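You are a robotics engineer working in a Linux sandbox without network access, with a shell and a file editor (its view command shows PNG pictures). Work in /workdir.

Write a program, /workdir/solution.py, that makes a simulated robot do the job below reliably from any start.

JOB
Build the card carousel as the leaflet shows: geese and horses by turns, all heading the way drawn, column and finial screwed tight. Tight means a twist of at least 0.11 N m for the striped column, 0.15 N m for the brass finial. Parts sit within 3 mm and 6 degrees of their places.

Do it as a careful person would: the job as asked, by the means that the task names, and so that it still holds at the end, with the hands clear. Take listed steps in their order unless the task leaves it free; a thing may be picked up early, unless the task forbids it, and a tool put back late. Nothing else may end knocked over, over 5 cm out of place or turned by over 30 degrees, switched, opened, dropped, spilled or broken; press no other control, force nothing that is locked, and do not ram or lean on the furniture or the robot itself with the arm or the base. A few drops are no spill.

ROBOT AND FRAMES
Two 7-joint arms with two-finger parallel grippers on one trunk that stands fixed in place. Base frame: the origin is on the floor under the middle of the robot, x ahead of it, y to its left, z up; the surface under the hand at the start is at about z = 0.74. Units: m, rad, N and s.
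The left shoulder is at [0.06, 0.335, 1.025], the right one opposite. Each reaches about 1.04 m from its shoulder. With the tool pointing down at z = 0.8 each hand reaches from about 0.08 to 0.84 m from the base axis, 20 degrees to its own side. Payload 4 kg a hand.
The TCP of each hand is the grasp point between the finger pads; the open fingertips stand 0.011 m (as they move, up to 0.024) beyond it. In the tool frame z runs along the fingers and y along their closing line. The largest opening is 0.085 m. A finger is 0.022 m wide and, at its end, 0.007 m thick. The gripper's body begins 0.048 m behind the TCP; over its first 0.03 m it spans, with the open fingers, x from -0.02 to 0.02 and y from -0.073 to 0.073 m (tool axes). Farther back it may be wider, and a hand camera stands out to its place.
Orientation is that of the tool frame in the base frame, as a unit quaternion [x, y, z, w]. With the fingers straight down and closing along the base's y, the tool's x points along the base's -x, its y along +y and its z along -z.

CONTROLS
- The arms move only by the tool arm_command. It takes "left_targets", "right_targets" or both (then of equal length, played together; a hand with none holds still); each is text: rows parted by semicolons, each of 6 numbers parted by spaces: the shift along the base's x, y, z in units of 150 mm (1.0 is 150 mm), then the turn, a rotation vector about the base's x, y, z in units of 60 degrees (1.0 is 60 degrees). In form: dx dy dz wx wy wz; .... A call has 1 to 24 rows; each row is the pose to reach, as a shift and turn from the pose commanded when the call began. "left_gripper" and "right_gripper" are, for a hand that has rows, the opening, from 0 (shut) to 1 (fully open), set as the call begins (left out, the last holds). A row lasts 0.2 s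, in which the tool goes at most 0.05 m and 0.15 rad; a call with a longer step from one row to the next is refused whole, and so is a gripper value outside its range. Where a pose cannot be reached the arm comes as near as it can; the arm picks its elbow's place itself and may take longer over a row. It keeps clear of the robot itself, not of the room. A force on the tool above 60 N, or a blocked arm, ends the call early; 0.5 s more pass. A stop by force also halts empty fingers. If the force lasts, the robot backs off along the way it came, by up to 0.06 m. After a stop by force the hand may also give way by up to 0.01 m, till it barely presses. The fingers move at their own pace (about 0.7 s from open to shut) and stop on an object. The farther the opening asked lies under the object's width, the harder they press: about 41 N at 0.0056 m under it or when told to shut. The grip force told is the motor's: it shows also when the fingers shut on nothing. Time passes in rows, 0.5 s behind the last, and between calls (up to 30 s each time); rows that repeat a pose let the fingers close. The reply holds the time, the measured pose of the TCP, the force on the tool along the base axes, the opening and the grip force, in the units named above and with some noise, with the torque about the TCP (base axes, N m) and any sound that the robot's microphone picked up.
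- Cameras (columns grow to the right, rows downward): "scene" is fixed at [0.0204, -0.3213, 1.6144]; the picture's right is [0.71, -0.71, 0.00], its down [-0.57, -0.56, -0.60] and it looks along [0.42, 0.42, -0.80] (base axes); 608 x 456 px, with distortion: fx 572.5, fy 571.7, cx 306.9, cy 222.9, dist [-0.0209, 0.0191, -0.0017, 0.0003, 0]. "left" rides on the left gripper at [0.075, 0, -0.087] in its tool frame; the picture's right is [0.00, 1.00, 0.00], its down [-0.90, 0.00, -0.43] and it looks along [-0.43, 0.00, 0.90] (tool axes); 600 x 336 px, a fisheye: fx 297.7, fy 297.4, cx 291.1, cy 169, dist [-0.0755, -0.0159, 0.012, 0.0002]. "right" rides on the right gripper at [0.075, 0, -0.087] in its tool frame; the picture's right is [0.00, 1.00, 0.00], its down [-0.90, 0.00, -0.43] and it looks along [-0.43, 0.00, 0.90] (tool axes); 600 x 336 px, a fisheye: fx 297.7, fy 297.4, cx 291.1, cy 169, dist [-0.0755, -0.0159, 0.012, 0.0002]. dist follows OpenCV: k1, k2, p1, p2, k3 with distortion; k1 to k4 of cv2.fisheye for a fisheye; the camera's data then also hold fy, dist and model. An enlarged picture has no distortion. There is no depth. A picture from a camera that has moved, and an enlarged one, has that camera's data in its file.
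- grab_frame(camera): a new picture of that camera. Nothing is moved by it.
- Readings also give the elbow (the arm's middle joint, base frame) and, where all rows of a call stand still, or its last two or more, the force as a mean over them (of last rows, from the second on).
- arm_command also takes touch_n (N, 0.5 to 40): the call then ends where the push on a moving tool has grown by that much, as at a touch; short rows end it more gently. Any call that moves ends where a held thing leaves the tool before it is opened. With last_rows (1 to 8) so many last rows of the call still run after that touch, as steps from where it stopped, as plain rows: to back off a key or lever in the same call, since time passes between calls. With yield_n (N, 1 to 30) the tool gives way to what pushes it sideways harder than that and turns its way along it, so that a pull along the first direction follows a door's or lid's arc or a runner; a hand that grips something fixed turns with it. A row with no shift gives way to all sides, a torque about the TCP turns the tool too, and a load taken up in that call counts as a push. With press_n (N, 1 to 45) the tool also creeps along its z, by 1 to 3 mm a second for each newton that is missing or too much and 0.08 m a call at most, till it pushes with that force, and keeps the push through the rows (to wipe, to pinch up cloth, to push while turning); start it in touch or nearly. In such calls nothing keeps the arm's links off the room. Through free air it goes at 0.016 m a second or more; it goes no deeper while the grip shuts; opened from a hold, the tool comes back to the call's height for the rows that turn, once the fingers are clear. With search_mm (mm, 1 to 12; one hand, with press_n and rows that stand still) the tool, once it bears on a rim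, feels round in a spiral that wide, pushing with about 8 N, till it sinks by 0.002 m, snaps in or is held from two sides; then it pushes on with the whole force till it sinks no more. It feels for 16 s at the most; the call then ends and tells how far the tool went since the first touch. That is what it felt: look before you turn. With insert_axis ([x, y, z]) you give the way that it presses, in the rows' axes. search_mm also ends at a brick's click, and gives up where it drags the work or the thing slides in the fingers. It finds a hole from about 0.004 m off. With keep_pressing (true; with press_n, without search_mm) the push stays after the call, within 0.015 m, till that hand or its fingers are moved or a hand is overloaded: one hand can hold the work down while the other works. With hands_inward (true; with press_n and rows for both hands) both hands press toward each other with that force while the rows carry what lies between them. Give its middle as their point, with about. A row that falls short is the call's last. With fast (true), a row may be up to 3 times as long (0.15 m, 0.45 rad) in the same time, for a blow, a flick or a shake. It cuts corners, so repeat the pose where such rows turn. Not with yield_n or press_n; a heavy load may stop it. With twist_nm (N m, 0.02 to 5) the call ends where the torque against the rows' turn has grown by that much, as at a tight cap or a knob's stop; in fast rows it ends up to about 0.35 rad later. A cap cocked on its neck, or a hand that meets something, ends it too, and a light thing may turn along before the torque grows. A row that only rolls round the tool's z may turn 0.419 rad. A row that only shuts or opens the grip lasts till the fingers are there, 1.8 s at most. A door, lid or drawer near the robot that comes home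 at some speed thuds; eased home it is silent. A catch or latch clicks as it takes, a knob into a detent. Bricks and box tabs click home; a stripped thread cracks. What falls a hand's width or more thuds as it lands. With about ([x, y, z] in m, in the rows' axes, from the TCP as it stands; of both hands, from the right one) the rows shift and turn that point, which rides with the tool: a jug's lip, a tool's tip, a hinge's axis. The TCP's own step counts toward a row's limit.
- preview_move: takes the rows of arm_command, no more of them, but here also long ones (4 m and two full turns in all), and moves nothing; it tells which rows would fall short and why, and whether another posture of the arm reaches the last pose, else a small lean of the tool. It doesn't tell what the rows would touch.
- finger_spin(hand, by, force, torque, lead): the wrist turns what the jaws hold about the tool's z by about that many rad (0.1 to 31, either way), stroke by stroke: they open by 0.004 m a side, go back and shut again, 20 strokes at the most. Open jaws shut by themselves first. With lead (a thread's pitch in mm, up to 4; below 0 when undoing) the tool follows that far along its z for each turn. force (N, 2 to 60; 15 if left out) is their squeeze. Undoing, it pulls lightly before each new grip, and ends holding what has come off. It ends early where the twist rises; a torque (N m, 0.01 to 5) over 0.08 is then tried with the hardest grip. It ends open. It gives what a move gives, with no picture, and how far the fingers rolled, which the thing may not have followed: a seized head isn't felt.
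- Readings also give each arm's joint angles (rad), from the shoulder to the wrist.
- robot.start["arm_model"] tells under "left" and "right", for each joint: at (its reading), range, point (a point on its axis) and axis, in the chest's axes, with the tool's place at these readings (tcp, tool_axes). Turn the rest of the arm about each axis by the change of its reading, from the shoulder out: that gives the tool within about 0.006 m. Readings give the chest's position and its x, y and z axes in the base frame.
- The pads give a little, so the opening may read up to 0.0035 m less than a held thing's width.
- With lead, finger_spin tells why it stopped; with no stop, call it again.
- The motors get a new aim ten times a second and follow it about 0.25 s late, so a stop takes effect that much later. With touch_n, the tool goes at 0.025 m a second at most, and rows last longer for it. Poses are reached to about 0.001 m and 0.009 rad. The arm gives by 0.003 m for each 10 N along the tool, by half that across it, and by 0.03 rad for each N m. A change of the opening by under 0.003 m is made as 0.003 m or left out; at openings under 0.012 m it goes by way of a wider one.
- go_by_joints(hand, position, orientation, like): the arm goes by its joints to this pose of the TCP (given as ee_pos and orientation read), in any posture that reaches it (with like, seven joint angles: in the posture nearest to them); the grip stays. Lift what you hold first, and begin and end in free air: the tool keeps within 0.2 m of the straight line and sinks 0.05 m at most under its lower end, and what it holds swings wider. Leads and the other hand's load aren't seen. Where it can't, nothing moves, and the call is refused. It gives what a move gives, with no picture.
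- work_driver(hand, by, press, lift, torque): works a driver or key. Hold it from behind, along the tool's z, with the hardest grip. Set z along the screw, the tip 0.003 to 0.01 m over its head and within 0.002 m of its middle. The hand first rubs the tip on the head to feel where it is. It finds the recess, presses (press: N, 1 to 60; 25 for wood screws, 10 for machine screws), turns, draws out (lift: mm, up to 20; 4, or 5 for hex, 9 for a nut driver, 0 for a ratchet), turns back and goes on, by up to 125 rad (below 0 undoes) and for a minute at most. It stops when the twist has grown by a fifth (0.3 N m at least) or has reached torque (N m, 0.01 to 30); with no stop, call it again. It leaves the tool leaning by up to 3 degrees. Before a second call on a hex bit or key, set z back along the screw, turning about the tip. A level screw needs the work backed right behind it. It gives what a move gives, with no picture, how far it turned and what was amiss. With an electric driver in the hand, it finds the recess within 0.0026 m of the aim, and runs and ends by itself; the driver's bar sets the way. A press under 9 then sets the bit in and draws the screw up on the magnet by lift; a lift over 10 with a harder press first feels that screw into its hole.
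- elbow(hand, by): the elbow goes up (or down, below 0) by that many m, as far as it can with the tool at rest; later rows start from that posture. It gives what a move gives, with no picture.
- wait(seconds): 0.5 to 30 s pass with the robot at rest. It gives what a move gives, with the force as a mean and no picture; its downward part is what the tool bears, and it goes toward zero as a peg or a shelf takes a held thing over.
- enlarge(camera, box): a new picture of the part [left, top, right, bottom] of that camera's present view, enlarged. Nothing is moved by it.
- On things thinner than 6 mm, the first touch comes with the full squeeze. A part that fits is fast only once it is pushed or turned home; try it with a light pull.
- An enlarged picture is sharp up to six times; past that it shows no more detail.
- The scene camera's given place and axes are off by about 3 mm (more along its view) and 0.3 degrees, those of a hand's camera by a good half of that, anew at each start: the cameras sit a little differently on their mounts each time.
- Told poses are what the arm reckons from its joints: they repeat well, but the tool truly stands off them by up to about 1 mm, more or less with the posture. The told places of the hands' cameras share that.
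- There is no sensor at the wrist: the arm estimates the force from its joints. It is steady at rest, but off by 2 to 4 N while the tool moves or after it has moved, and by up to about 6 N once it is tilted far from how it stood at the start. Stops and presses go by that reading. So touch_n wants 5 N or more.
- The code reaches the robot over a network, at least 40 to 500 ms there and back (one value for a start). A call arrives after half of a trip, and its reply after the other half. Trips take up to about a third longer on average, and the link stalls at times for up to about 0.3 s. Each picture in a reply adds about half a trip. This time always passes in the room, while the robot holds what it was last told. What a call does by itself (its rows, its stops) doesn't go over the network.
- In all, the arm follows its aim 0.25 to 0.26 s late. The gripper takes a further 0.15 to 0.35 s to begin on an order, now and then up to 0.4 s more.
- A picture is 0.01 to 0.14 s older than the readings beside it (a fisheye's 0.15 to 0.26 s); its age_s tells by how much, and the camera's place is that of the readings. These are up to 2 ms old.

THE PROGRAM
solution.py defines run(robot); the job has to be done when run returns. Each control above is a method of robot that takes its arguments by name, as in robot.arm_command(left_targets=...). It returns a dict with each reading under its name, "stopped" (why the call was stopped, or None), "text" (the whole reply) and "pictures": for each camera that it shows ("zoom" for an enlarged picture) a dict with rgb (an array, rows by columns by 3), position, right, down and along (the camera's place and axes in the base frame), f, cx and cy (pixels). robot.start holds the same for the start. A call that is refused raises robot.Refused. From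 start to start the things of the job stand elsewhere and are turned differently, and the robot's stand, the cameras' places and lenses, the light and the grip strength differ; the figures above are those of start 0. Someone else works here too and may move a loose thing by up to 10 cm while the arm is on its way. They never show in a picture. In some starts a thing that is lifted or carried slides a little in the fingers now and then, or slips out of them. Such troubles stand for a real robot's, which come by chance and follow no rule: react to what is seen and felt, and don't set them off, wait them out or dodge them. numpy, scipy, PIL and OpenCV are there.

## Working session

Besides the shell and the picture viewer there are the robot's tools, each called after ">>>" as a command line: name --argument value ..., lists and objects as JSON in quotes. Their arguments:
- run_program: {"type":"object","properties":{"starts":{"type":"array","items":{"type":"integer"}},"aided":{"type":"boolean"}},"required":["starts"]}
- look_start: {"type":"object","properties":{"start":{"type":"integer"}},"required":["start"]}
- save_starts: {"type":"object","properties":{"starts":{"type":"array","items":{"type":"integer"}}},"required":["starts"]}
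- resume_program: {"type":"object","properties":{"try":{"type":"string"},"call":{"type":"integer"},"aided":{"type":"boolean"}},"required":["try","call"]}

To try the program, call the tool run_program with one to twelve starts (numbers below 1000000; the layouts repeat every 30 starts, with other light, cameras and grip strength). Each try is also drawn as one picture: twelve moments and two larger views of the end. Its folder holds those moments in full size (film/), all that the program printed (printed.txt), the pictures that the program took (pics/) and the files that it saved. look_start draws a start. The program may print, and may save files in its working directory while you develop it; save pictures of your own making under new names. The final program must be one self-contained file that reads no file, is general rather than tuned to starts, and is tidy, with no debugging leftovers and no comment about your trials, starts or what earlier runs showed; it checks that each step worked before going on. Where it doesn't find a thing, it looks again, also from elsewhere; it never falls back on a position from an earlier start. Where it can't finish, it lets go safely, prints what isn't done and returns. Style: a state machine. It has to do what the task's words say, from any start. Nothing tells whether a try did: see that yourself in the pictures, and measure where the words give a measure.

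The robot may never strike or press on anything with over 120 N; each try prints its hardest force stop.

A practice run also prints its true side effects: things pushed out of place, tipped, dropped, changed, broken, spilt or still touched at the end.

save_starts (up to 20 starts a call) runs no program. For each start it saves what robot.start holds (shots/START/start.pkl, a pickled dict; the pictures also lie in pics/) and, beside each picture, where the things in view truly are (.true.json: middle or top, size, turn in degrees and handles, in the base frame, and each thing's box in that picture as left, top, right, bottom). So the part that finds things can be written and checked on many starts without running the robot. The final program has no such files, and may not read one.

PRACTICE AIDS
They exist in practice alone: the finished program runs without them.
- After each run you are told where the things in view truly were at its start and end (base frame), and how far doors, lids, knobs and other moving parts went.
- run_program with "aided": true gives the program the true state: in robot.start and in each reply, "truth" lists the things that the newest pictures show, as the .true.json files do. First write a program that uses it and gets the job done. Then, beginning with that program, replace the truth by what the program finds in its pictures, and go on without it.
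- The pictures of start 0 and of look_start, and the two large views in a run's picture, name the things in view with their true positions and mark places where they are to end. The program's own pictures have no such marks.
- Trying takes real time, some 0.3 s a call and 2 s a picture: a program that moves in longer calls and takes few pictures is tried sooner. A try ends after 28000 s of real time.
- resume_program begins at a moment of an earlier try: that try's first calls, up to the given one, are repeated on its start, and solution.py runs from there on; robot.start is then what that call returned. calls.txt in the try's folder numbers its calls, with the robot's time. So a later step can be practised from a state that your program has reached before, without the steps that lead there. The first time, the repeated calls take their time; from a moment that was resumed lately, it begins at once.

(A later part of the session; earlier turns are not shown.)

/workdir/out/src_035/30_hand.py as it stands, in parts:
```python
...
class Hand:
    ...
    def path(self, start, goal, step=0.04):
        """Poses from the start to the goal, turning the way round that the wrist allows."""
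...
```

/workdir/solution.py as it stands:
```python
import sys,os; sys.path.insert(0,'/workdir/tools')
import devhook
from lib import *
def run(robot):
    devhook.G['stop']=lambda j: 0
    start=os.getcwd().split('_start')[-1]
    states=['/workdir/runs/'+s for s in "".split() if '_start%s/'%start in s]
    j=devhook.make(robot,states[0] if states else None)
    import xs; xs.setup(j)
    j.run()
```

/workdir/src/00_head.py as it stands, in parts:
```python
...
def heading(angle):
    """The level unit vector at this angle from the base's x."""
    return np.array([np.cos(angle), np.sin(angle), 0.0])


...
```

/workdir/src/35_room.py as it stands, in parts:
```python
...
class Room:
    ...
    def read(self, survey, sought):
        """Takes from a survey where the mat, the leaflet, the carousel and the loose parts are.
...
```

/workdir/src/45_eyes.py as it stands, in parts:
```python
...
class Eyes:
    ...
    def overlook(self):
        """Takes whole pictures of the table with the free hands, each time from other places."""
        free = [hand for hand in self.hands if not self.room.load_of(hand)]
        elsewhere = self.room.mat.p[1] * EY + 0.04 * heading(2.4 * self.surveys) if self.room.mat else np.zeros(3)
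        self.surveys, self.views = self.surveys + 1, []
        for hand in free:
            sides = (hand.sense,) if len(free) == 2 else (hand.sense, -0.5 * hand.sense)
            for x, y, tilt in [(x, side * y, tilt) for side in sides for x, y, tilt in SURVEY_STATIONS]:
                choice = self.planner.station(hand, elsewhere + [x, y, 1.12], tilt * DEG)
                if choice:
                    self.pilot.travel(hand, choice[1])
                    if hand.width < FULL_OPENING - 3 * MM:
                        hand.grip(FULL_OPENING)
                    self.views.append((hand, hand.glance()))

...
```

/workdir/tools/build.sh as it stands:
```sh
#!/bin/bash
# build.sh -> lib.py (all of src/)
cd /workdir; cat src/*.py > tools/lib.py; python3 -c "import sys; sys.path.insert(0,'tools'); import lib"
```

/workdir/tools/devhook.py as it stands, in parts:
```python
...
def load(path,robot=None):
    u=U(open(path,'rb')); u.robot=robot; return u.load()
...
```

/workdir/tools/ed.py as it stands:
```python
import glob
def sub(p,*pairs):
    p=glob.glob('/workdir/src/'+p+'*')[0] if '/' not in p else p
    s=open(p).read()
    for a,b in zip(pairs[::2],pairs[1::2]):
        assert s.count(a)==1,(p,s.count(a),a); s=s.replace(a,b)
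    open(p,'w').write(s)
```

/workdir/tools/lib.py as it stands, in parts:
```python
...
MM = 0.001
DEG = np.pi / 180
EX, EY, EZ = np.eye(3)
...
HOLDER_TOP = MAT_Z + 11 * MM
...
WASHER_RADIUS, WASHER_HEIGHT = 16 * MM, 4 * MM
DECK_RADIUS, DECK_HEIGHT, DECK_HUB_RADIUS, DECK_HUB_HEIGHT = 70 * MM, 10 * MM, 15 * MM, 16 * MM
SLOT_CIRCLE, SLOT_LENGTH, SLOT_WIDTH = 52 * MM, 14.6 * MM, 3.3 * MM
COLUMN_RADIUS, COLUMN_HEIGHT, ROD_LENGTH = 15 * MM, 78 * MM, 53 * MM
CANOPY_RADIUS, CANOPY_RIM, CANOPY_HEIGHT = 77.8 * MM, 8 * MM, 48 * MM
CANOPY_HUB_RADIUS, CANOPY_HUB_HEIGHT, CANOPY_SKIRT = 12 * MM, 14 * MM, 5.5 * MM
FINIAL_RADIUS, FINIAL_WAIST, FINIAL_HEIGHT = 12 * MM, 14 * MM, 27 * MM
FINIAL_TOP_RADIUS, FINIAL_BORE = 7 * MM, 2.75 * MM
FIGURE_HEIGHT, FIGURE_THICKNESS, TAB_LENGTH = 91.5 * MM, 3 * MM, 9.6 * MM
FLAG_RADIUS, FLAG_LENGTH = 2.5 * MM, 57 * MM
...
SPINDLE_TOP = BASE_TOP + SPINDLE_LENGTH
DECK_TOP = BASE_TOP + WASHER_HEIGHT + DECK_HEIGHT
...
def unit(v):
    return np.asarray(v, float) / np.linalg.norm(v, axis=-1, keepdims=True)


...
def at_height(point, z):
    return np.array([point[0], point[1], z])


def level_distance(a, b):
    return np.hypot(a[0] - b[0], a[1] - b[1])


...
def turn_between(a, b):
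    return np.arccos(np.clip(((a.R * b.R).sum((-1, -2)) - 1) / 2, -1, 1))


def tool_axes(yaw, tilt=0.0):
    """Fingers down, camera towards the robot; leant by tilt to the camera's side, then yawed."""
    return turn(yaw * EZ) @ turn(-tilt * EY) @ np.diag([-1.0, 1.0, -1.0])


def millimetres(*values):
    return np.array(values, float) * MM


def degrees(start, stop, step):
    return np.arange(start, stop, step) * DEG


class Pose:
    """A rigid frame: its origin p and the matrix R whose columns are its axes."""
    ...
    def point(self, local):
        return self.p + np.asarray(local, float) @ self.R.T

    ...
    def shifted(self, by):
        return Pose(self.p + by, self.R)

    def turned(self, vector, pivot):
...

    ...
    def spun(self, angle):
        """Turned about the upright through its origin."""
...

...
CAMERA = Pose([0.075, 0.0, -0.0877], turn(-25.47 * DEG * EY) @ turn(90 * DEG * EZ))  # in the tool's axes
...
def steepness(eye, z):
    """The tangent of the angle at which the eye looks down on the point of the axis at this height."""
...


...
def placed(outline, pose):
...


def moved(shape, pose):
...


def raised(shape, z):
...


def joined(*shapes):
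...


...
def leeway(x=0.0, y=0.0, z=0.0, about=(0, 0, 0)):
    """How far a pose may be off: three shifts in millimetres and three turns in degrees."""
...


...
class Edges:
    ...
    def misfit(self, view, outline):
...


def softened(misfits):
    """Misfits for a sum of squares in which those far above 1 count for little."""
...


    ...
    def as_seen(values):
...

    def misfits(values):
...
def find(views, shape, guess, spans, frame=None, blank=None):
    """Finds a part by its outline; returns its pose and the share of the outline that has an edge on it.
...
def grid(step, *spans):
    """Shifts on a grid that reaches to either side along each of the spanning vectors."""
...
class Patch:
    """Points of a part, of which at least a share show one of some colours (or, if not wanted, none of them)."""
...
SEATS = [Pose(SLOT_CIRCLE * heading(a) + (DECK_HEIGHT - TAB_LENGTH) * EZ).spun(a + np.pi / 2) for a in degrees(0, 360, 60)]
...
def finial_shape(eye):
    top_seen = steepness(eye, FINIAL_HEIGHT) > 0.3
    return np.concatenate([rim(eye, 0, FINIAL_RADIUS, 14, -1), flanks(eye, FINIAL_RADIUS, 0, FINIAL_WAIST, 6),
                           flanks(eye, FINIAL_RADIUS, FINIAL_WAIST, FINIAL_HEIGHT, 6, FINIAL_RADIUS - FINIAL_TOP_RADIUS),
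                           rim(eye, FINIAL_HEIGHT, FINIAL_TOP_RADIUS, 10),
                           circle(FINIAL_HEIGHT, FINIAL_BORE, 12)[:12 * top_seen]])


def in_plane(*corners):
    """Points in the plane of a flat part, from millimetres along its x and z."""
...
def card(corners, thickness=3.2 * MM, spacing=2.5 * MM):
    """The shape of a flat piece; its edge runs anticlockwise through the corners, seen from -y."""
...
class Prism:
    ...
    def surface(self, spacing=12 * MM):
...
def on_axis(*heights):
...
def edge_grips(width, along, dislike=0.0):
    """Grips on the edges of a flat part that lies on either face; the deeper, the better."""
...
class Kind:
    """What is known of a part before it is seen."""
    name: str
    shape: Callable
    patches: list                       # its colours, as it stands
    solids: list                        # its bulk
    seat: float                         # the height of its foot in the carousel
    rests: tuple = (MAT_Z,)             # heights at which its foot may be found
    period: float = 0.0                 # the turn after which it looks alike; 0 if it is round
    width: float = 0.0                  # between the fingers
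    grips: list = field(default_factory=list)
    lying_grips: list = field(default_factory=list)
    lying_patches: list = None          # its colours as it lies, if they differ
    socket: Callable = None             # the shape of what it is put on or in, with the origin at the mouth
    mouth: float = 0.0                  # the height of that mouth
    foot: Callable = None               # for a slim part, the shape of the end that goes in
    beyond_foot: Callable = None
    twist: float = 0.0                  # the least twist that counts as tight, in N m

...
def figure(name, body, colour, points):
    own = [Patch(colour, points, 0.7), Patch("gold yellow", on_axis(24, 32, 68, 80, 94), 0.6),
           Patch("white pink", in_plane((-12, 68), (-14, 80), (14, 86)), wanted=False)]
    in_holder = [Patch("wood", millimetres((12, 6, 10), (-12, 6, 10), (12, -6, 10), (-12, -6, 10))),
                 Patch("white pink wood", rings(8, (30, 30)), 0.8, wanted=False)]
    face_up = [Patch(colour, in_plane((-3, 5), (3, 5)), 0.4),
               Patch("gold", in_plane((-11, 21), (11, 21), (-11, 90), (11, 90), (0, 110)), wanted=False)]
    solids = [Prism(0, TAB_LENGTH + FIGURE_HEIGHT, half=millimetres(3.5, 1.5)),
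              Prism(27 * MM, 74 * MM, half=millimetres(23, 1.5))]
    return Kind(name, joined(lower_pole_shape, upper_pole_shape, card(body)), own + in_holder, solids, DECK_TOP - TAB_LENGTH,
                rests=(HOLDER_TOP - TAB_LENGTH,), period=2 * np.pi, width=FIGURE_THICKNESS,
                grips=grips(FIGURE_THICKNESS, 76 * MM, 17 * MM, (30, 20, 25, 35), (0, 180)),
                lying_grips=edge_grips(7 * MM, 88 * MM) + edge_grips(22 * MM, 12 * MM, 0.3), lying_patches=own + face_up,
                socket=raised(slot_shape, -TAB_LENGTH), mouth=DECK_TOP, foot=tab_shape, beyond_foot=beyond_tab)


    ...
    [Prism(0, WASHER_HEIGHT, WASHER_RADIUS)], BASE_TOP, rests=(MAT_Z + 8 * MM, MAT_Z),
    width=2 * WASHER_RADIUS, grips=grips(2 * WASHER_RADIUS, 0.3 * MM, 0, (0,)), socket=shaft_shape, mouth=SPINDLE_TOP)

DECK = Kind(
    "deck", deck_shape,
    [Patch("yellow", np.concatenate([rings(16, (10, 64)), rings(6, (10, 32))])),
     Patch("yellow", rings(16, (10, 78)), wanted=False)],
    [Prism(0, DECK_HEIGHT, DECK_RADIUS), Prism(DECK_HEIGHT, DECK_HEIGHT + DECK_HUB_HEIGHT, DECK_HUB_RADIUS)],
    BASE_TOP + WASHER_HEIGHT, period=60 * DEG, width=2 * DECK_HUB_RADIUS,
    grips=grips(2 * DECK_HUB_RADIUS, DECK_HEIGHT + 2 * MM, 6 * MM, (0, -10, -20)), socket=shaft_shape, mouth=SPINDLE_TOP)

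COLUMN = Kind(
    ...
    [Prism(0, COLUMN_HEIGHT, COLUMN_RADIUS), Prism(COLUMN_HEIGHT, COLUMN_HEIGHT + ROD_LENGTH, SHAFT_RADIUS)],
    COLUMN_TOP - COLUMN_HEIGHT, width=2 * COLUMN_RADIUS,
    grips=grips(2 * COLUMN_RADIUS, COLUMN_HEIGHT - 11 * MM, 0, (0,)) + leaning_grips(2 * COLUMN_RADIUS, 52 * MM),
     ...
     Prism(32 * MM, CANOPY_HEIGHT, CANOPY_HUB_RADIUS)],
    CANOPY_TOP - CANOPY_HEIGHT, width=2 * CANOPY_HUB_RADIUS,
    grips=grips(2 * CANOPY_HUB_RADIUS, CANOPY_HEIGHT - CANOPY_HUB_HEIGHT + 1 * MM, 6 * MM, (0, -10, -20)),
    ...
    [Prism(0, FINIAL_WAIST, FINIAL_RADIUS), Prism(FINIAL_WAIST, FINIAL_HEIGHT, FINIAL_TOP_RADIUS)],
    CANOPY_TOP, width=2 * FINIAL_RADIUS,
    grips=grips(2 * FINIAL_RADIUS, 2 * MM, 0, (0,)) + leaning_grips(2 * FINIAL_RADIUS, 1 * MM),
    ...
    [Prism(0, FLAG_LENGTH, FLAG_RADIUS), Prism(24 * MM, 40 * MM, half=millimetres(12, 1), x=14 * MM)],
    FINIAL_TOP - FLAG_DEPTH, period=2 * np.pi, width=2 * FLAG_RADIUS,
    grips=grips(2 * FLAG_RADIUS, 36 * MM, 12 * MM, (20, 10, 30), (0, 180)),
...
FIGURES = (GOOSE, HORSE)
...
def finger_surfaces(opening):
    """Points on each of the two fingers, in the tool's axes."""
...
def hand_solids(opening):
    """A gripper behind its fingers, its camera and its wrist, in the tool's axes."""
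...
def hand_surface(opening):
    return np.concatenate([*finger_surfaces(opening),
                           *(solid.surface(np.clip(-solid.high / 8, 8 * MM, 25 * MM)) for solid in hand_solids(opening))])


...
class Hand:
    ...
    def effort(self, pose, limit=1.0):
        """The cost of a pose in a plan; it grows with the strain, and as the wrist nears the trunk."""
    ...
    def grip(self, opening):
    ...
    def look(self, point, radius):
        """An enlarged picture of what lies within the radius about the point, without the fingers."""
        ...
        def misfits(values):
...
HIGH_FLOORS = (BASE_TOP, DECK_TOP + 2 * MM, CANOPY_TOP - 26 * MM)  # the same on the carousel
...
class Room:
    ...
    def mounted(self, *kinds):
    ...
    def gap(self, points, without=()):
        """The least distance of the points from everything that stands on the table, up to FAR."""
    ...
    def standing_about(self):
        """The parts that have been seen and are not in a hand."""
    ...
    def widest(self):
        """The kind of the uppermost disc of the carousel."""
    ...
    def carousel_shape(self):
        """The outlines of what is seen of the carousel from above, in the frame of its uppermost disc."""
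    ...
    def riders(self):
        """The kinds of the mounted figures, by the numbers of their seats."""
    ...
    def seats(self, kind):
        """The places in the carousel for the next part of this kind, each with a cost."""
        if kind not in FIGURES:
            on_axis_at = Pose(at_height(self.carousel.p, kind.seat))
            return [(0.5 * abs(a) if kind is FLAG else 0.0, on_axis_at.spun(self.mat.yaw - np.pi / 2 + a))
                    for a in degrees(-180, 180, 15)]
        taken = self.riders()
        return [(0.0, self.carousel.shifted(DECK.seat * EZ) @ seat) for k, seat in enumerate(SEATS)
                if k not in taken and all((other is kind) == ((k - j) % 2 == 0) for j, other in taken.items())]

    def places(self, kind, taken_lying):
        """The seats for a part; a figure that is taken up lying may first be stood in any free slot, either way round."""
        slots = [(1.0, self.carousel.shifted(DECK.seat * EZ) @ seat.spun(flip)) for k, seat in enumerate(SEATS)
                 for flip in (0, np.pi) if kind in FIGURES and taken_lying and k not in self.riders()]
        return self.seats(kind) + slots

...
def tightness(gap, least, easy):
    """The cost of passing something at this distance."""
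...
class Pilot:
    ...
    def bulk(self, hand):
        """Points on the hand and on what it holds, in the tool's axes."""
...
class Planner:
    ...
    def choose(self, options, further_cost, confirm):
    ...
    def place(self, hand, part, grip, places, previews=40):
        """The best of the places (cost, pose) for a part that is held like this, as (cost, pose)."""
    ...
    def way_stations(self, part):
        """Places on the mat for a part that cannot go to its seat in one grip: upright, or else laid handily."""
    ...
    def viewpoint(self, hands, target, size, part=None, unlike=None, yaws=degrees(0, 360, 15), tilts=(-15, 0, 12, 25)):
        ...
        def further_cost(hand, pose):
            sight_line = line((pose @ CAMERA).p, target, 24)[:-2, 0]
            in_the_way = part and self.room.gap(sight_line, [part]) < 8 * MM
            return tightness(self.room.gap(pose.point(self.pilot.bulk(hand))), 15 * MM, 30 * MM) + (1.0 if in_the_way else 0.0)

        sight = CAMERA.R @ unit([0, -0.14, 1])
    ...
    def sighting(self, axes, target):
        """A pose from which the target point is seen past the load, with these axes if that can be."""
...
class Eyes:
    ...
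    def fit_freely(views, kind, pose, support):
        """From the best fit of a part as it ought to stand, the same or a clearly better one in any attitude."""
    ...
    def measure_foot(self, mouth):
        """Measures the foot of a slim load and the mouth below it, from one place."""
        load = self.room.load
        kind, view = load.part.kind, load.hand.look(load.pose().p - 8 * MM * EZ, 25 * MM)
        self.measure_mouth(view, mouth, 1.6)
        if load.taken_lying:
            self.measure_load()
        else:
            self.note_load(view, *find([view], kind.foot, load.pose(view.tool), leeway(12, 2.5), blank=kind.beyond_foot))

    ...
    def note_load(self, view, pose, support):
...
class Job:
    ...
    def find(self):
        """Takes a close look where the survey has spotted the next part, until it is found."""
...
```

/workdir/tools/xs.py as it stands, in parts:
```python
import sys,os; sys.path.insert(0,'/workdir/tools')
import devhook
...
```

```bash
cd /workdir && cat > /tmp/e2.py <<'EOF'
import sys; sys.path.insert(0,'/workdir/tools')
from ed import sub
sub('45_eyes',
'''        elsewhere = self.room.mat.p[1] * EY + 0.04 * heading(2.4 * self.surveys) if self.room.mat else np.zeros(3)
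''',
'''        middle = self.room.mat.p[1] if self.room.mat else 0.0
        elsewhere = middle * EY + 0.04 * min(self.surveys, 1) * heading(2.4 * self.surveys)
''')
import glob
fs=sorted(glob.glob('/workdir/src/*.py'))
for k,f in enumerate(fs):
    s=open(f).read().strip('\n')+'\n'
    open(f,'w').write(('\n\n' if k else '')+s)
EOF
python /tmp/e2.py; awk 'length>120{print FILENAME":"FNR": "length": "$0}' src/*.py; python -m pyflakes --version 2>&1 | head -1; python -m pycodestyle --version 2>&1 | head -1
```

```text
src/10_vision.py:193: 121:         return np.concatenate([e.misfit(v, placed(o, p)) for v, o, e, p in zip(views, outlines, edges, as_seen(values))])
src/10_vision.py:200: 122:         values = least_squares(lambda x: np.append(softened(misfits(x) / max(0.5, 0.2 * span)), x), values, max_nfev=25).x
src/10_vision.py:250: 126:         steps = random.normal(size=(count, 6)) * step / np.maximum(sweeps, step) * (np.arange(count) >= len(fittest))[:, None]
src/20_shapes.py:26: 123: SEATS = [Pose(SLOT_CIRCLE * heading(a) + (DECK_HEIGHT - TAB_LENGTH) * EZ).spun(a + np.pi / 2) for a in degrees(0, 360, 60)]
src/20_shapes.py:59: 121:                            flanks(eye, FINIAL_RADIUS, FINIAL_WAIST, FINIAL_HEIGHT, 6, FINIAL_RADIUS - FINIAL_TOP_RADIUS),
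src/20_shapes.py:75: 121:         return np.concatenate([placed(edge[edge_seen | (side * eye[1] > thickness / 2)], Pose(side * thickness / 2 * EY))
src/20_shapes.py:83: 121: GOOSE_BODY = in_plane((-22.9, 58.1), (-19.6, 49.1), (-18.7, 45.1), (-16.3, 41.4), (-10.4, 38.2), (-2.2, 36.9), (5, 38.3),
src/25_kinds.py:154: 121:         """For a slim part of which only the pole has been fitted: rolled any way about it, and with either end first."""
src/25_kinds.py:155: 128:         poses = [pose, pose.turned(np.pi * pose.R[:, 0], pose.point(self.middle))] if self.foot and pose.lean > 20 * DEG else []
src/25_kinds.py:168: 125:     return Kind(name, joined(lower_pole_shape, upper_pole_shape, card(body)), own + in_holder, solids, DECK_TOP - TAB_LENGTH,
src/25_kinds.py:171: 121:                 lying_grips=edge_grips(7 * MM, 88 * MM) + edge_grips(22 * MM, 12 * MM, 0.3), lying_patches=own + face_up,
src/25_kinds.py:193: 121:     grips=grips(2 * DECK_HUB_RADIUS, DECK_HEIGHT + 2 * MM, 6 * MM, (0, -10, -20)), socket=shaft_shape, mouth=SPINDLE_TOP)
src/25_kinds.py:235: 126: FLAG_PATCHES = [Patch("blue", in_plane((6, 29.5), (6, 34.5), (12, 32)), 0.5), Patch("wood", on_axis(18, 26, 34, 42, 50), 0.6)]
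src/30_hand.py:28: 122:                            *(solid.surface(np.clip(-solid.high / 8, 8 * MM, 25 * MM)) for solid in hand_solids(opening))])
src/35_room.py:168: 122:         bulky = [(part.pose, solid) for part in self.standing_about() if not part.kind.foot for solid in part.kind.solids]
src/35_room.py:189: 130:         patches, high_floors = kind.lying_patches or kind.patches, [HIGH_FLOORS[part.kind] for part in self.mounted(*HIGH_FLOORS)]
src/35_room.py:240: 121:         shapes = [raised(disc_shape if kind is DECK else kind.shape, kind.seat - widest.seat) for kind in {widest, last}]
src/35_room.py:242: 123:             shapes += [moved(lower_pole_shape if k in self.riders() else slot_shape, seat) for k, seat in enumerate(SEATS)]
src/35_room.py:261: 122:         """The seats for a part; a figure that is taken up lying may first be stood in any free slot, either way round."""
src/35_room.py:273: 122:         spots = [p for p in self.mat.point(grid(30 * MM, 0.12 * EX, 0.33 * EY)) if self.gap(p + around, [part]) > 20 * MM]
src/40_plan.py:122: 129:         bumps = sum(np.linalg.norm(tool.p - bump.p) < 6 * MM and turn_between(tool, bump) < 20 * DEG for bump in self.room.bumps)
src/40_plan.py:169: 129:                 places.append((2.5 + cramped + min(hand.effort(steep) for hand in self.hands), pose.shifted(at_height(spot, 0))))
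src/40_plan.py:193: 127:             return tightness(self.room.gap(pose.point(self.pilot.bulk(hand))), 15 * MM, 30 * MM) + (1.0 if in_the_way else 0.0)
src/40_plan.py:216: 121:                  for sight in unit([(ahead, aside, 1), (ahead, -aside, 1)]) for distance in np.arange(0.13, 0.36, 0.015)]
src/40_plan.py:220: 122:         return self.choose(zip(costs, poses), lambda pose: tightness(self.room.gap(pose.point(points)), 18 * MM, 25 * MM),
src/40_plan.py:225: 125:         options = [(0.15 * a ** 2, Pose(camera, tool_axes(np.pi + a, tilt)) @ Pose(-CAMERA.p)) for a in degrees(-60, 61, 15)]
src/45_eyes.py:113: 127:         pose, support = self.fit_freely(views, kind, *find(views, kind.shape, part.pose, spans, part.pose @ Pose(5 * MM * EZ)))
src/45_eyes.py:147: 124:         pose, support = find([view], self.room.carousel_shape(), disc, leeway(9, 9, 0, (0, 0, 29 if widest is DECK else 0)))
src/45_eyes.py:155: 122:         choice = self.planner.sighting((room.carousel @ mouth @ load.grip.tool).R, at_height(room.carousel.p, mouth.p[2]))
src/45_eyes.py:180: 121:             self.note_load(view, *find([view], kind.foot, load.pose(view.tool), leeway(12, 2.5), blank=kind.beyond_foot))
src/45_eyes.py:185: 124:         kind, view = load.part.kind, load.hand.look(load.pose().point(load.part.kind.middle), load.part.kind.size + 10 * MM)
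src/50_job.py:22: 123: PROBES = millimetres((0, 0, 0), (0, 0, 0), (1.8, 0, 0), (-1.8, 0, 0), (0, 1.3, 0), (0, -1.3, 0), (3.5, 0, 0), (-3.5, 0, 0))
src/50_job.py:127: 129:         choice = self.planner.place(load.hand, load.part, load.grip, self.planner.way_stations(load.part) + [(5.0, load.source)])
python3.13: No module named pyflakes
python3.13: No module named pycodestyle
```

```bash
cd /workdir && cat > /tmp/e3.py <<'EOF'
import sys; sys.path.insert(0,'/workdir/tools')
from ed import sub
sub('10_vision',
'''        return np.concatenate([e.misfit(v, placed(o, p)) for v, o, e, p in zip(views, outlines, edges, as_seen(values))])
''','''        return np.concatenate([edge.misfit(view, placed(outline, pose))
                               for view, outline, edge, pose in zip(views, outlines, edges, as_seen(values))])
''',
'''        values = least_squares(lambda x: np.append(softened(misfits(x) / max(0.5, 0.2 * span)), x), values, max_nfev=25).x
''','''        noise = max(0.5, 0.2 * span)
        values = least_squares(lambda x: np.append(softened(misfits(x) / noise), x), values, max_nfev=25).x
''',
'''        steps = random.normal(size=(count, 6)) * step / np.maximum(sweeps, step) * (np.arange(count) >= len(fittest))[:, None]
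''','''        steps = random.normal(size=(count, 6)) * step / np.maximum(sweeps, step)
        steps[:len(fittest)] = 0
''')
sub('20_shapes',
'''SEATS = [Pose(SLOT_CIRCLE * heading(a) + (DECK_HEIGHT - TAB_LENGTH) * EZ).spun(a + np.pi / 2) for a in degrees(0, 360, 60)]
''','''SEATS = [Pose(SLOT_CIRCLE * heading(angle) + (DECK_HEIGHT - TAB_LENGTH) * EZ).spun(angle + np.pi / 2)
         for angle in degrees(0, 360, 60)]
''',
'''    top_seen = steepness(eye, FINIAL_HEIGHT) > 0.3
''','''    top_seen, narrowing = steepness(eye, FINIAL_HEIGHT) > 0.3, FINIAL_RADIUS - FINIAL_TOP_RADIUS
''','''FINIAL_HEIGHT, 6, FINIAL_RADIUS - FINIAL_TOP_RADIUS),''','''FINIAL_HEIGHT, 6, narrowing),''',
'''        return np.concatenate([placed(edge[edge_seen | (side * eye[1] > thickness / 2)], Pose(side * thickness / 2 * EY))
                               for side in (-1, 1)])
''','''        return np.concatenate([placed(edge[edge_seen | (eye[1] / face > 1)], Pose(face * EY))
                               for face in (-thickness / 2, thickness / 2)])
''',
'''GOOSE_BODY = in_plane((-22.9, 58.1), (-19.6, 49.1), (-18.7, 45.1), (-16.3, 41.4), (-10.4, 38.2), (-2.2, 36.9), (5, 38.3),
                      (10.9, 42), (13.3, 46.5), (12.1, 51.2), (15, 58.5), (14.5, 65.2), (17.1, 66.7), (22.9, 67.5),
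                      (16, 72.2), (13.4, 73.4), (9, 72), (7.9, 68.8), (8.9, 59.5), (7, 55), (3.6, 56.4), (-3.1, 57.3),
                      (-10.4, 56.2), (-16.3, 53), (-22.9, 58.1))
''','''GOOSE_BODY = in_plane((-22.9, 58.1), (-19.6, 49.1), (-18.7, 45.1), (-16.3, 41.4), (-10.4, 38.2), (-2.2, 36.9),
                      (5, 38.3), (10.9, 42), (13.3, 46.5), (12.1, 51.2), (15, 58.5), (14.5, 65.2), (17.1, 66.7),
                      (22.9, 67.5), (16, 72.2), (13.4, 73.4), (9, 72), (7.9, 68.8), (8.9, 59.5), (7, 55), (3.6, 56.4),
                      (-3.1, 57.3), (-10.4, 56.2), (-16.3, 53), (-22.9, 58.1))
''')
sub('25_kinds',
'''        """For a slim part of which only the pole has been fitted: rolled any way about it, and with either end first."""
        poses = [pose, pose.turned(np.pi * pose.R[:, 0], pose.point(self.middle))] if self.foot and pose.lean > 20 * DEG else []
        return [(guess, leeway(3, 3, 10, (4, 4, 180))) for guess in poses]
''','''        """For a fallen slim part of which only the pole has been fitted: rolled any way, and with either end first."""
        poses = [pose, pose.turned(np.pi * pose.R[:, 0], pose.point(self.middle))]
        return [(guess, leeway(3, 3, 10, (4, 4, 180))) for guess in poses if self.foot and pose.lean > 20 * DEG]
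''',
'''    return Kind(name, joined(lower_pole_shape, upper_pole_shape, card(body)), own + in_holder, solids, DECK_TOP - TAB_LENGTH,
                rests=(HOLDER_TOP - TAB_LENGTH,), period=2 * np.pi, width=FIGURE_THICKNESS,
                grips=grips(FIGURE_THICKNESS, 76 * MM, 17 * MM, (30, 20, 25, 35), (0, 180)),
                lying_grips=edge_grips(7 * MM, 88 * MM) + edge_grips(22 * MM, 12 * MM, 0.3), lying_patches=own + face_up,
                socket=raised(slot_shape, -TAB_LENGTH), mouth=DECK_TOP, foot=tab_shape, beyond_foot=beyond_tab)
''','''    return Kind(
        name, joined(lower_pole_shape, upper_pole_shape, card(body)), own + in_holder, solids, DECK_TOP - TAB_LENGTH,
        rests=(HOLDER_TOP - TAB_LENGTH,), period=2 * np.pi,
        grips=grips(FIGURE_THICKNESS, 76 * MM, 17 * MM, (30, 20, 25, 35), (0, 180)),
        lying_grips=edge_grips(7 * MM, 88 * MM) + edge_grips(22 * MM, 12 * MM, 0.3), lying_patches=own + face_up,
        socket=raised(slot_shape, -TAB_LENGTH), mouth=DECK_TOP, foot=tab_shape, beyond_foot=beyond_tab)
''',
'''    width: float = 0.0                  # between the fingers
''','',
'''    width=2 * WASHER_RADIUS, grips=''','''    grips=''',
'''period=60 * DEG, width=2 * DECK_HUB_RADIUS,
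    grips=grips(2 * DECK_HUB_RADIUS, DECK_HEIGHT + 2 * MM, 6 * MM, (0, -10, -20)), socket=shaft_shape, mouth=SPINDLE_TOP)''',
'''period=60 * DEG,
    grips=grips(2 * DECK_HUB_RADIUS, DECK_HEIGHT + 2 * MM, 6 * MM, (0, -10, -20)),
    socket=shaft_shape, mouth=SPINDLE_TOP)''',
'''COLUMN_TOP - COLUMN_HEIGHT, width=2 * COLUMN_RADIUS,''','''COLUMN_TOP - COLUMN_HEIGHT,''',
'''CANOPY_TOP - CANOPY_HEIGHT, width=2 * CANOPY_HUB_RADIUS,''','''CANOPY_TOP - CANOPY_HEIGHT,''',
'''CANOPY_TOP, width=2 * FINIAL_RADIUS,''','''CANOPY_TOP,''',
'''period=2 * np.pi, width=2 * FLAG_RADIUS,''','''period=2 * np.pi,''',
'''FLAG_PATCHES = [Patch("blue", in_plane((6, 29.5), (6, 34.5), (12, 32)), 0.5), Patch("wood", on_axis(18, 26, 34, 42, 50), 0.6)]
''','''FLAG_PATCHES = [Patch("blue", in_plane((6, 29.5), (6, 34.5), (12, 32)), 0.5),
                Patch("wood", on_axis(18, 26, 34, 42, 50), 0.6)]
''')
sub('30_hand',
'''    return np.concatenate([*finger_surfaces(opening),
                           *(solid.surface(np.clip(-solid.high / 8, 8 * MM, 25 * MM)) for solid in hand_solids(opening))])
''','''    behind = [solid.surface(np.clip(-solid.high / 8, 8 * MM, 25 * MM)) for solid in hand_solids(opening)]
    return np.concatenate([*finger_surfaces(opening), *behind])
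''')
sub('35_room',
'''        bulky = [(part.pose, solid) for part in self.standing_about() if not part.kind.foot for solid in part.kind.solids]
''','''        bulky = [(part.pose, solid) for part in self.standing_about() if not part.kind.foot
                 for solid in part.kind.solids]
''',
'''        patches, high_floors = kind.lying_patches or kind.patches, [HIGH_FLOORS[part.kind] for part in self.mounted(*HIGH_FLOORS)]
''','''        patches = kind.lying_patches or kind.patches
        high_floors = [HIGH_FLOORS[part.kind] for part in self.mounted(*HIGH_FLOORS)]
''',
'''        shapes = [raised(disc_shape if kind is DECK else kind.shape, kind.seat - widest.seat) for kind in {widest, last}]
''','''        shapes = [raised(disc_shape if kind is DECK else kind.shape, kind.seat - widest.seat)
                  for kind in dict.fromkeys([widest, last])]
''',
'''            shapes += [moved(lower_pole_shape if k in self.riders() else slot_shape, seat) for k, seat in enumerate(SEATS)]
''','''            taken = self.riders()
            shapes += [moved(lower_pole_shape if k in taken else slot_shape, seat) for k, seat in enumerate(SEATS)]
''',
'''    def places(self, kind, taken_lying):
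        """The seats for a part; a figure that is taken up lying may first be stood in any free slot, either way round."""
''','''    def places(self, kind, any_slot):
        """The seats for a part; a figure may, if so told, first be stood in any free slot and either way round."""
''','''if kind in FIGURES and taken_lying and k not''','''if kind in FIGURES and any_slot and k not''',
'''        spots = [p for p in self.mat.point(grid(30 * MM, 0.12 * EX, 0.33 * EY)) if self.gap(p + around, [part]) > 20 * MM]
        return sorted(spots, key=lambda p: level_distance(p, self.carousel.p))
''','''        spots = sorted(self.mat.point(grid(30 * MM, 0.12 * EX, 0.33 * EY)),
                       key=lambda spot: level_distance(spot, self.carousel.p))
        return [spot for spot in spots if self.gap(spot + around, [part]) > 20 * MM]
''')
sub('40_plan',
'''        bumps = sum(np.linalg.norm(tool.p - bump.p) < 6 * MM and turn_between(tool, bump) < 20 * DEG for bump in self.room.bumps)
''','''        bumps = sum(np.linalg.norm(tool.p - bump.p) < 6 * MM and turn_between(tool, bump) < 20 * DEG
                    for bump in self.room.bumps)
''',
'''                places.append((2.5 + cramped + min(hand.effort(steep) for hand in self.hands), pose.shifted(at_height(spot, 0))))
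''','''                effort = min(hand.effort(steep) for hand in self.hands)
                places.append((2.5 + cramped + effort, pose.shifted(at_height(spot, 0))))
''',
'''            in_the_way = part and self.room.gap(sight_line, [part]) < 8 * MM
            return tightness(self.room.gap(pose.point(self.pilot.bulk(hand))), 15 * MM, 30 * MM) + (1.0 if in_the_way else 0.0)
''','''            hidden = 1.0 if part and self.room.gap(sight_line, [part]) < 8 * MM else 0.0
            return hidden + tightness(self.room.gap(pose.point(self.pilot.bulk(hand))), 15 * MM, 30 * MM)
''',
'''                 for sight in unit([(ahead, aside, 1), (ahead, -aside, 1)]) for distance in np.arange(0.13, 0.36, 0.015)]
''','''                 for sight in unit([(ahead, aside, 1), (ahead, -aside, 1)])
                 for distance in np.arange(0.13, 0.36, 0.015)]
''',
'''        return self.choose(zip(costs, poses), lambda pose: tightness(self.room.gap(pose.point(points)), 18 * MM, 25 * MM),
''','''        return self.choose(zip(costs, poses),
                           lambda pose: tightness(self.room.gap(pose.point(points)), 18 * MM, 25 * MM),
''',
'''        options = [(0.15 * a ** 2, Pose(camera, tool_axes(np.pi + a, tilt)) @ Pose(-CAMERA.p)) for a in degrees(-60, 61, 15)]
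''','''        options = [(0.15 * yaw ** 2, Pose(camera, tool_axes(np.pi + yaw, tilt)) @ Pose(-CAMERA.p))
                   for yaw in degrees(-60, 61, 15)]
''')
sub('45_eyes',
'''        pose, support = self.fit_freely(views, kind, *find(views, kind.shape, part.pose, spans, part.pose @ Pose(5 * MM * EZ)))
''','''        pose, support = find(views, kind.shape, part.pose, spans, part.pose @ Pose(5 * MM * EZ))
        pose, support = self.fit_freely(views, kind, pose, support)
''',
'''        pose, support = find([view], self.room.carousel_shape(), disc, leeway(9, 9, 0, (0, 0, 29 if widest is DECK else 0)))
''','''        spans = leeway(9, 9, 0, (0, 0, 29 if widest is DECK else 0))
        pose, support = find([view], self.room.carousel_shape(), disc, spans)
''',
'''        choice = self.planner.sighting((room.carousel @ mouth @ load.grip.tool).R, at_height(room.carousel.p, mouth.p[2]))
''','''        tool = room.carousel @ mouth @ load.grip.tool
        choice = self.planner.sighting(tool.R, at_height(room.carousel.p, mouth.p[2]))
''',
'''            self.note_load(view, *find([view], kind.foot, load.pose(view.tool), leeway(12, 2.5), blank=kind.beyond_foot))
''','''            found = find([view], kind.foot, load.pose(view.tool), leeway(12, 2.5), blank=kind.beyond_foot)
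            self.note_load(view, *found)
''',
'''        load = self.room.load
        kind, view = load.part.kind, load.hand.look(load.pose().point(load.part.kind.middle), load.part.kind.size + 10 * MM)
''','''        load, kind = self.room.load, self.room.load.part.kind
        view = load.hand.look(load.pose().point(kind.middle), kind.size + 10 * MM)
''')
sub('50_job',
'''PROBES = millimetres((0, 0, 0), (0, 0, 0), (1.8, 0, 0), (-1.8, 0, 0), (0, 1.3, 0), (0, -1.3, 0), (3.5, 0, 0), (-3.5, 0, 0))
''','''PROBES = millimetres((0, 0, 0), (0, 0, 0), (1.8, 0, 0), (-1.8, 0, 0),  # where to aim at a seat, miss after miss
                     (0, 1.3, 0), (0, -1.3, 0), (3.5, 0, 0), (-3.5, 0, 0))
''',
'''        choice = self.planner.place(load.hand, load.part, load.grip, self.planner.way_stations(load.part) + [(5.0, load.source)])
''','''        places = self.planner.way_stations(load.part) + [(5.0, load.source)]
        choice = self.planner.place(load.hand, load.part, load.grip, places)
''')
EOF
python /tmp/e3.py; awk 'length>120{print FILENAME":"FNR": "length": "$0}' src/*.py; grep -n "kind.width\|\.kind\.width" src/*.py tools/*.py | grep -v lib.py; bash tools/build.sh && cat src/*.py > solution.py && wc solution.py
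cat > tools/unused.py <<'EOF'
# names defined in solution that are used only once
import re,ast,collections,glob
s=''.join(open(f).read() for f in sorted(glob.glob('/workdir/src/*.py'))); t=ast.parse(s)
uses=collections.Counter(); defs=set()
for n in ast.walk(t):
    if isinstance(n,ast.Name): (uses.update([n.id]) if isinstance(n.ctx,ast.Load) else defs.add(n.id))
    if isinstance(n,ast.Attribute): (uses.update([n.attr]) if isinstance(n.ctx,ast.Load) else defs.add(n.attr))
    if isinstance(n,(ast.FunctionDef,ast.ClassDef)): defs.add(n.name)
    if isinstance(n,ast.arg): defs.add(n.arg)
    if isinstance(n,ast.alias): defs.add(n.asname or n.name)
print('unused',sorted(d for d in defs if not uses[d]))
import builtins
print('undefined',sorted({n.id for n in ast.walk(t) if isinstance(n,ast.Name) and n.id not in defs and not hasattr(builtins,n.id)}))
EOF
python tools/unused.py; cat tools/first.py | head -30
```

```text
  2284  13841 113038 solution.py
unused ['_', '__getitem__', '__init__', '__matmul__', '__post_init__', 'check', 'finish', 'mount', 'pick', 'relay', 'review', 'screw', 'turn_deck']
undefined ['refusal', 'trouble']
# Room.read on saved first surveys against the truth of the layout
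import sys,json; sys.path.insert(0,"/workdir/tools")
from sv2 import *
seen=set()
for f in sorted(glob.glob('runs/*/views1.pkl'),reverse=True):
    s=int(f.split('start')[1].split('/')[0])
    if s in seen or (len(sys.argv)>1 and str(s) not in sys.argv[1:]): continue
    seen.add(s); T=[t for j in glob.glob('shots/%d/pics/*.true.json'%(s%30)) for t in json.load(open(j))['things']]
    t0=time.time()
    try: S,c=survey_of(f); room=Room(); room.read(S,None)
    except Exception as e: print(f,'ERR',e); continue
    out=[]
    for p in room.parts:
        C=[t for t in T if t['name'].endswith(p.kind.name)]
        if not p.pose: out.append(p.kind.name+' none'); continue
        if not C: continue
        d=min(level_distance(t['centre'],p.middle) for t in C)
        if d>.009: out.append('%s %.0f'%(p.kind.name,d*1000))
    print(f[5:-11],'%.0fs'%(time.time()-t0),out,flush=True)
```

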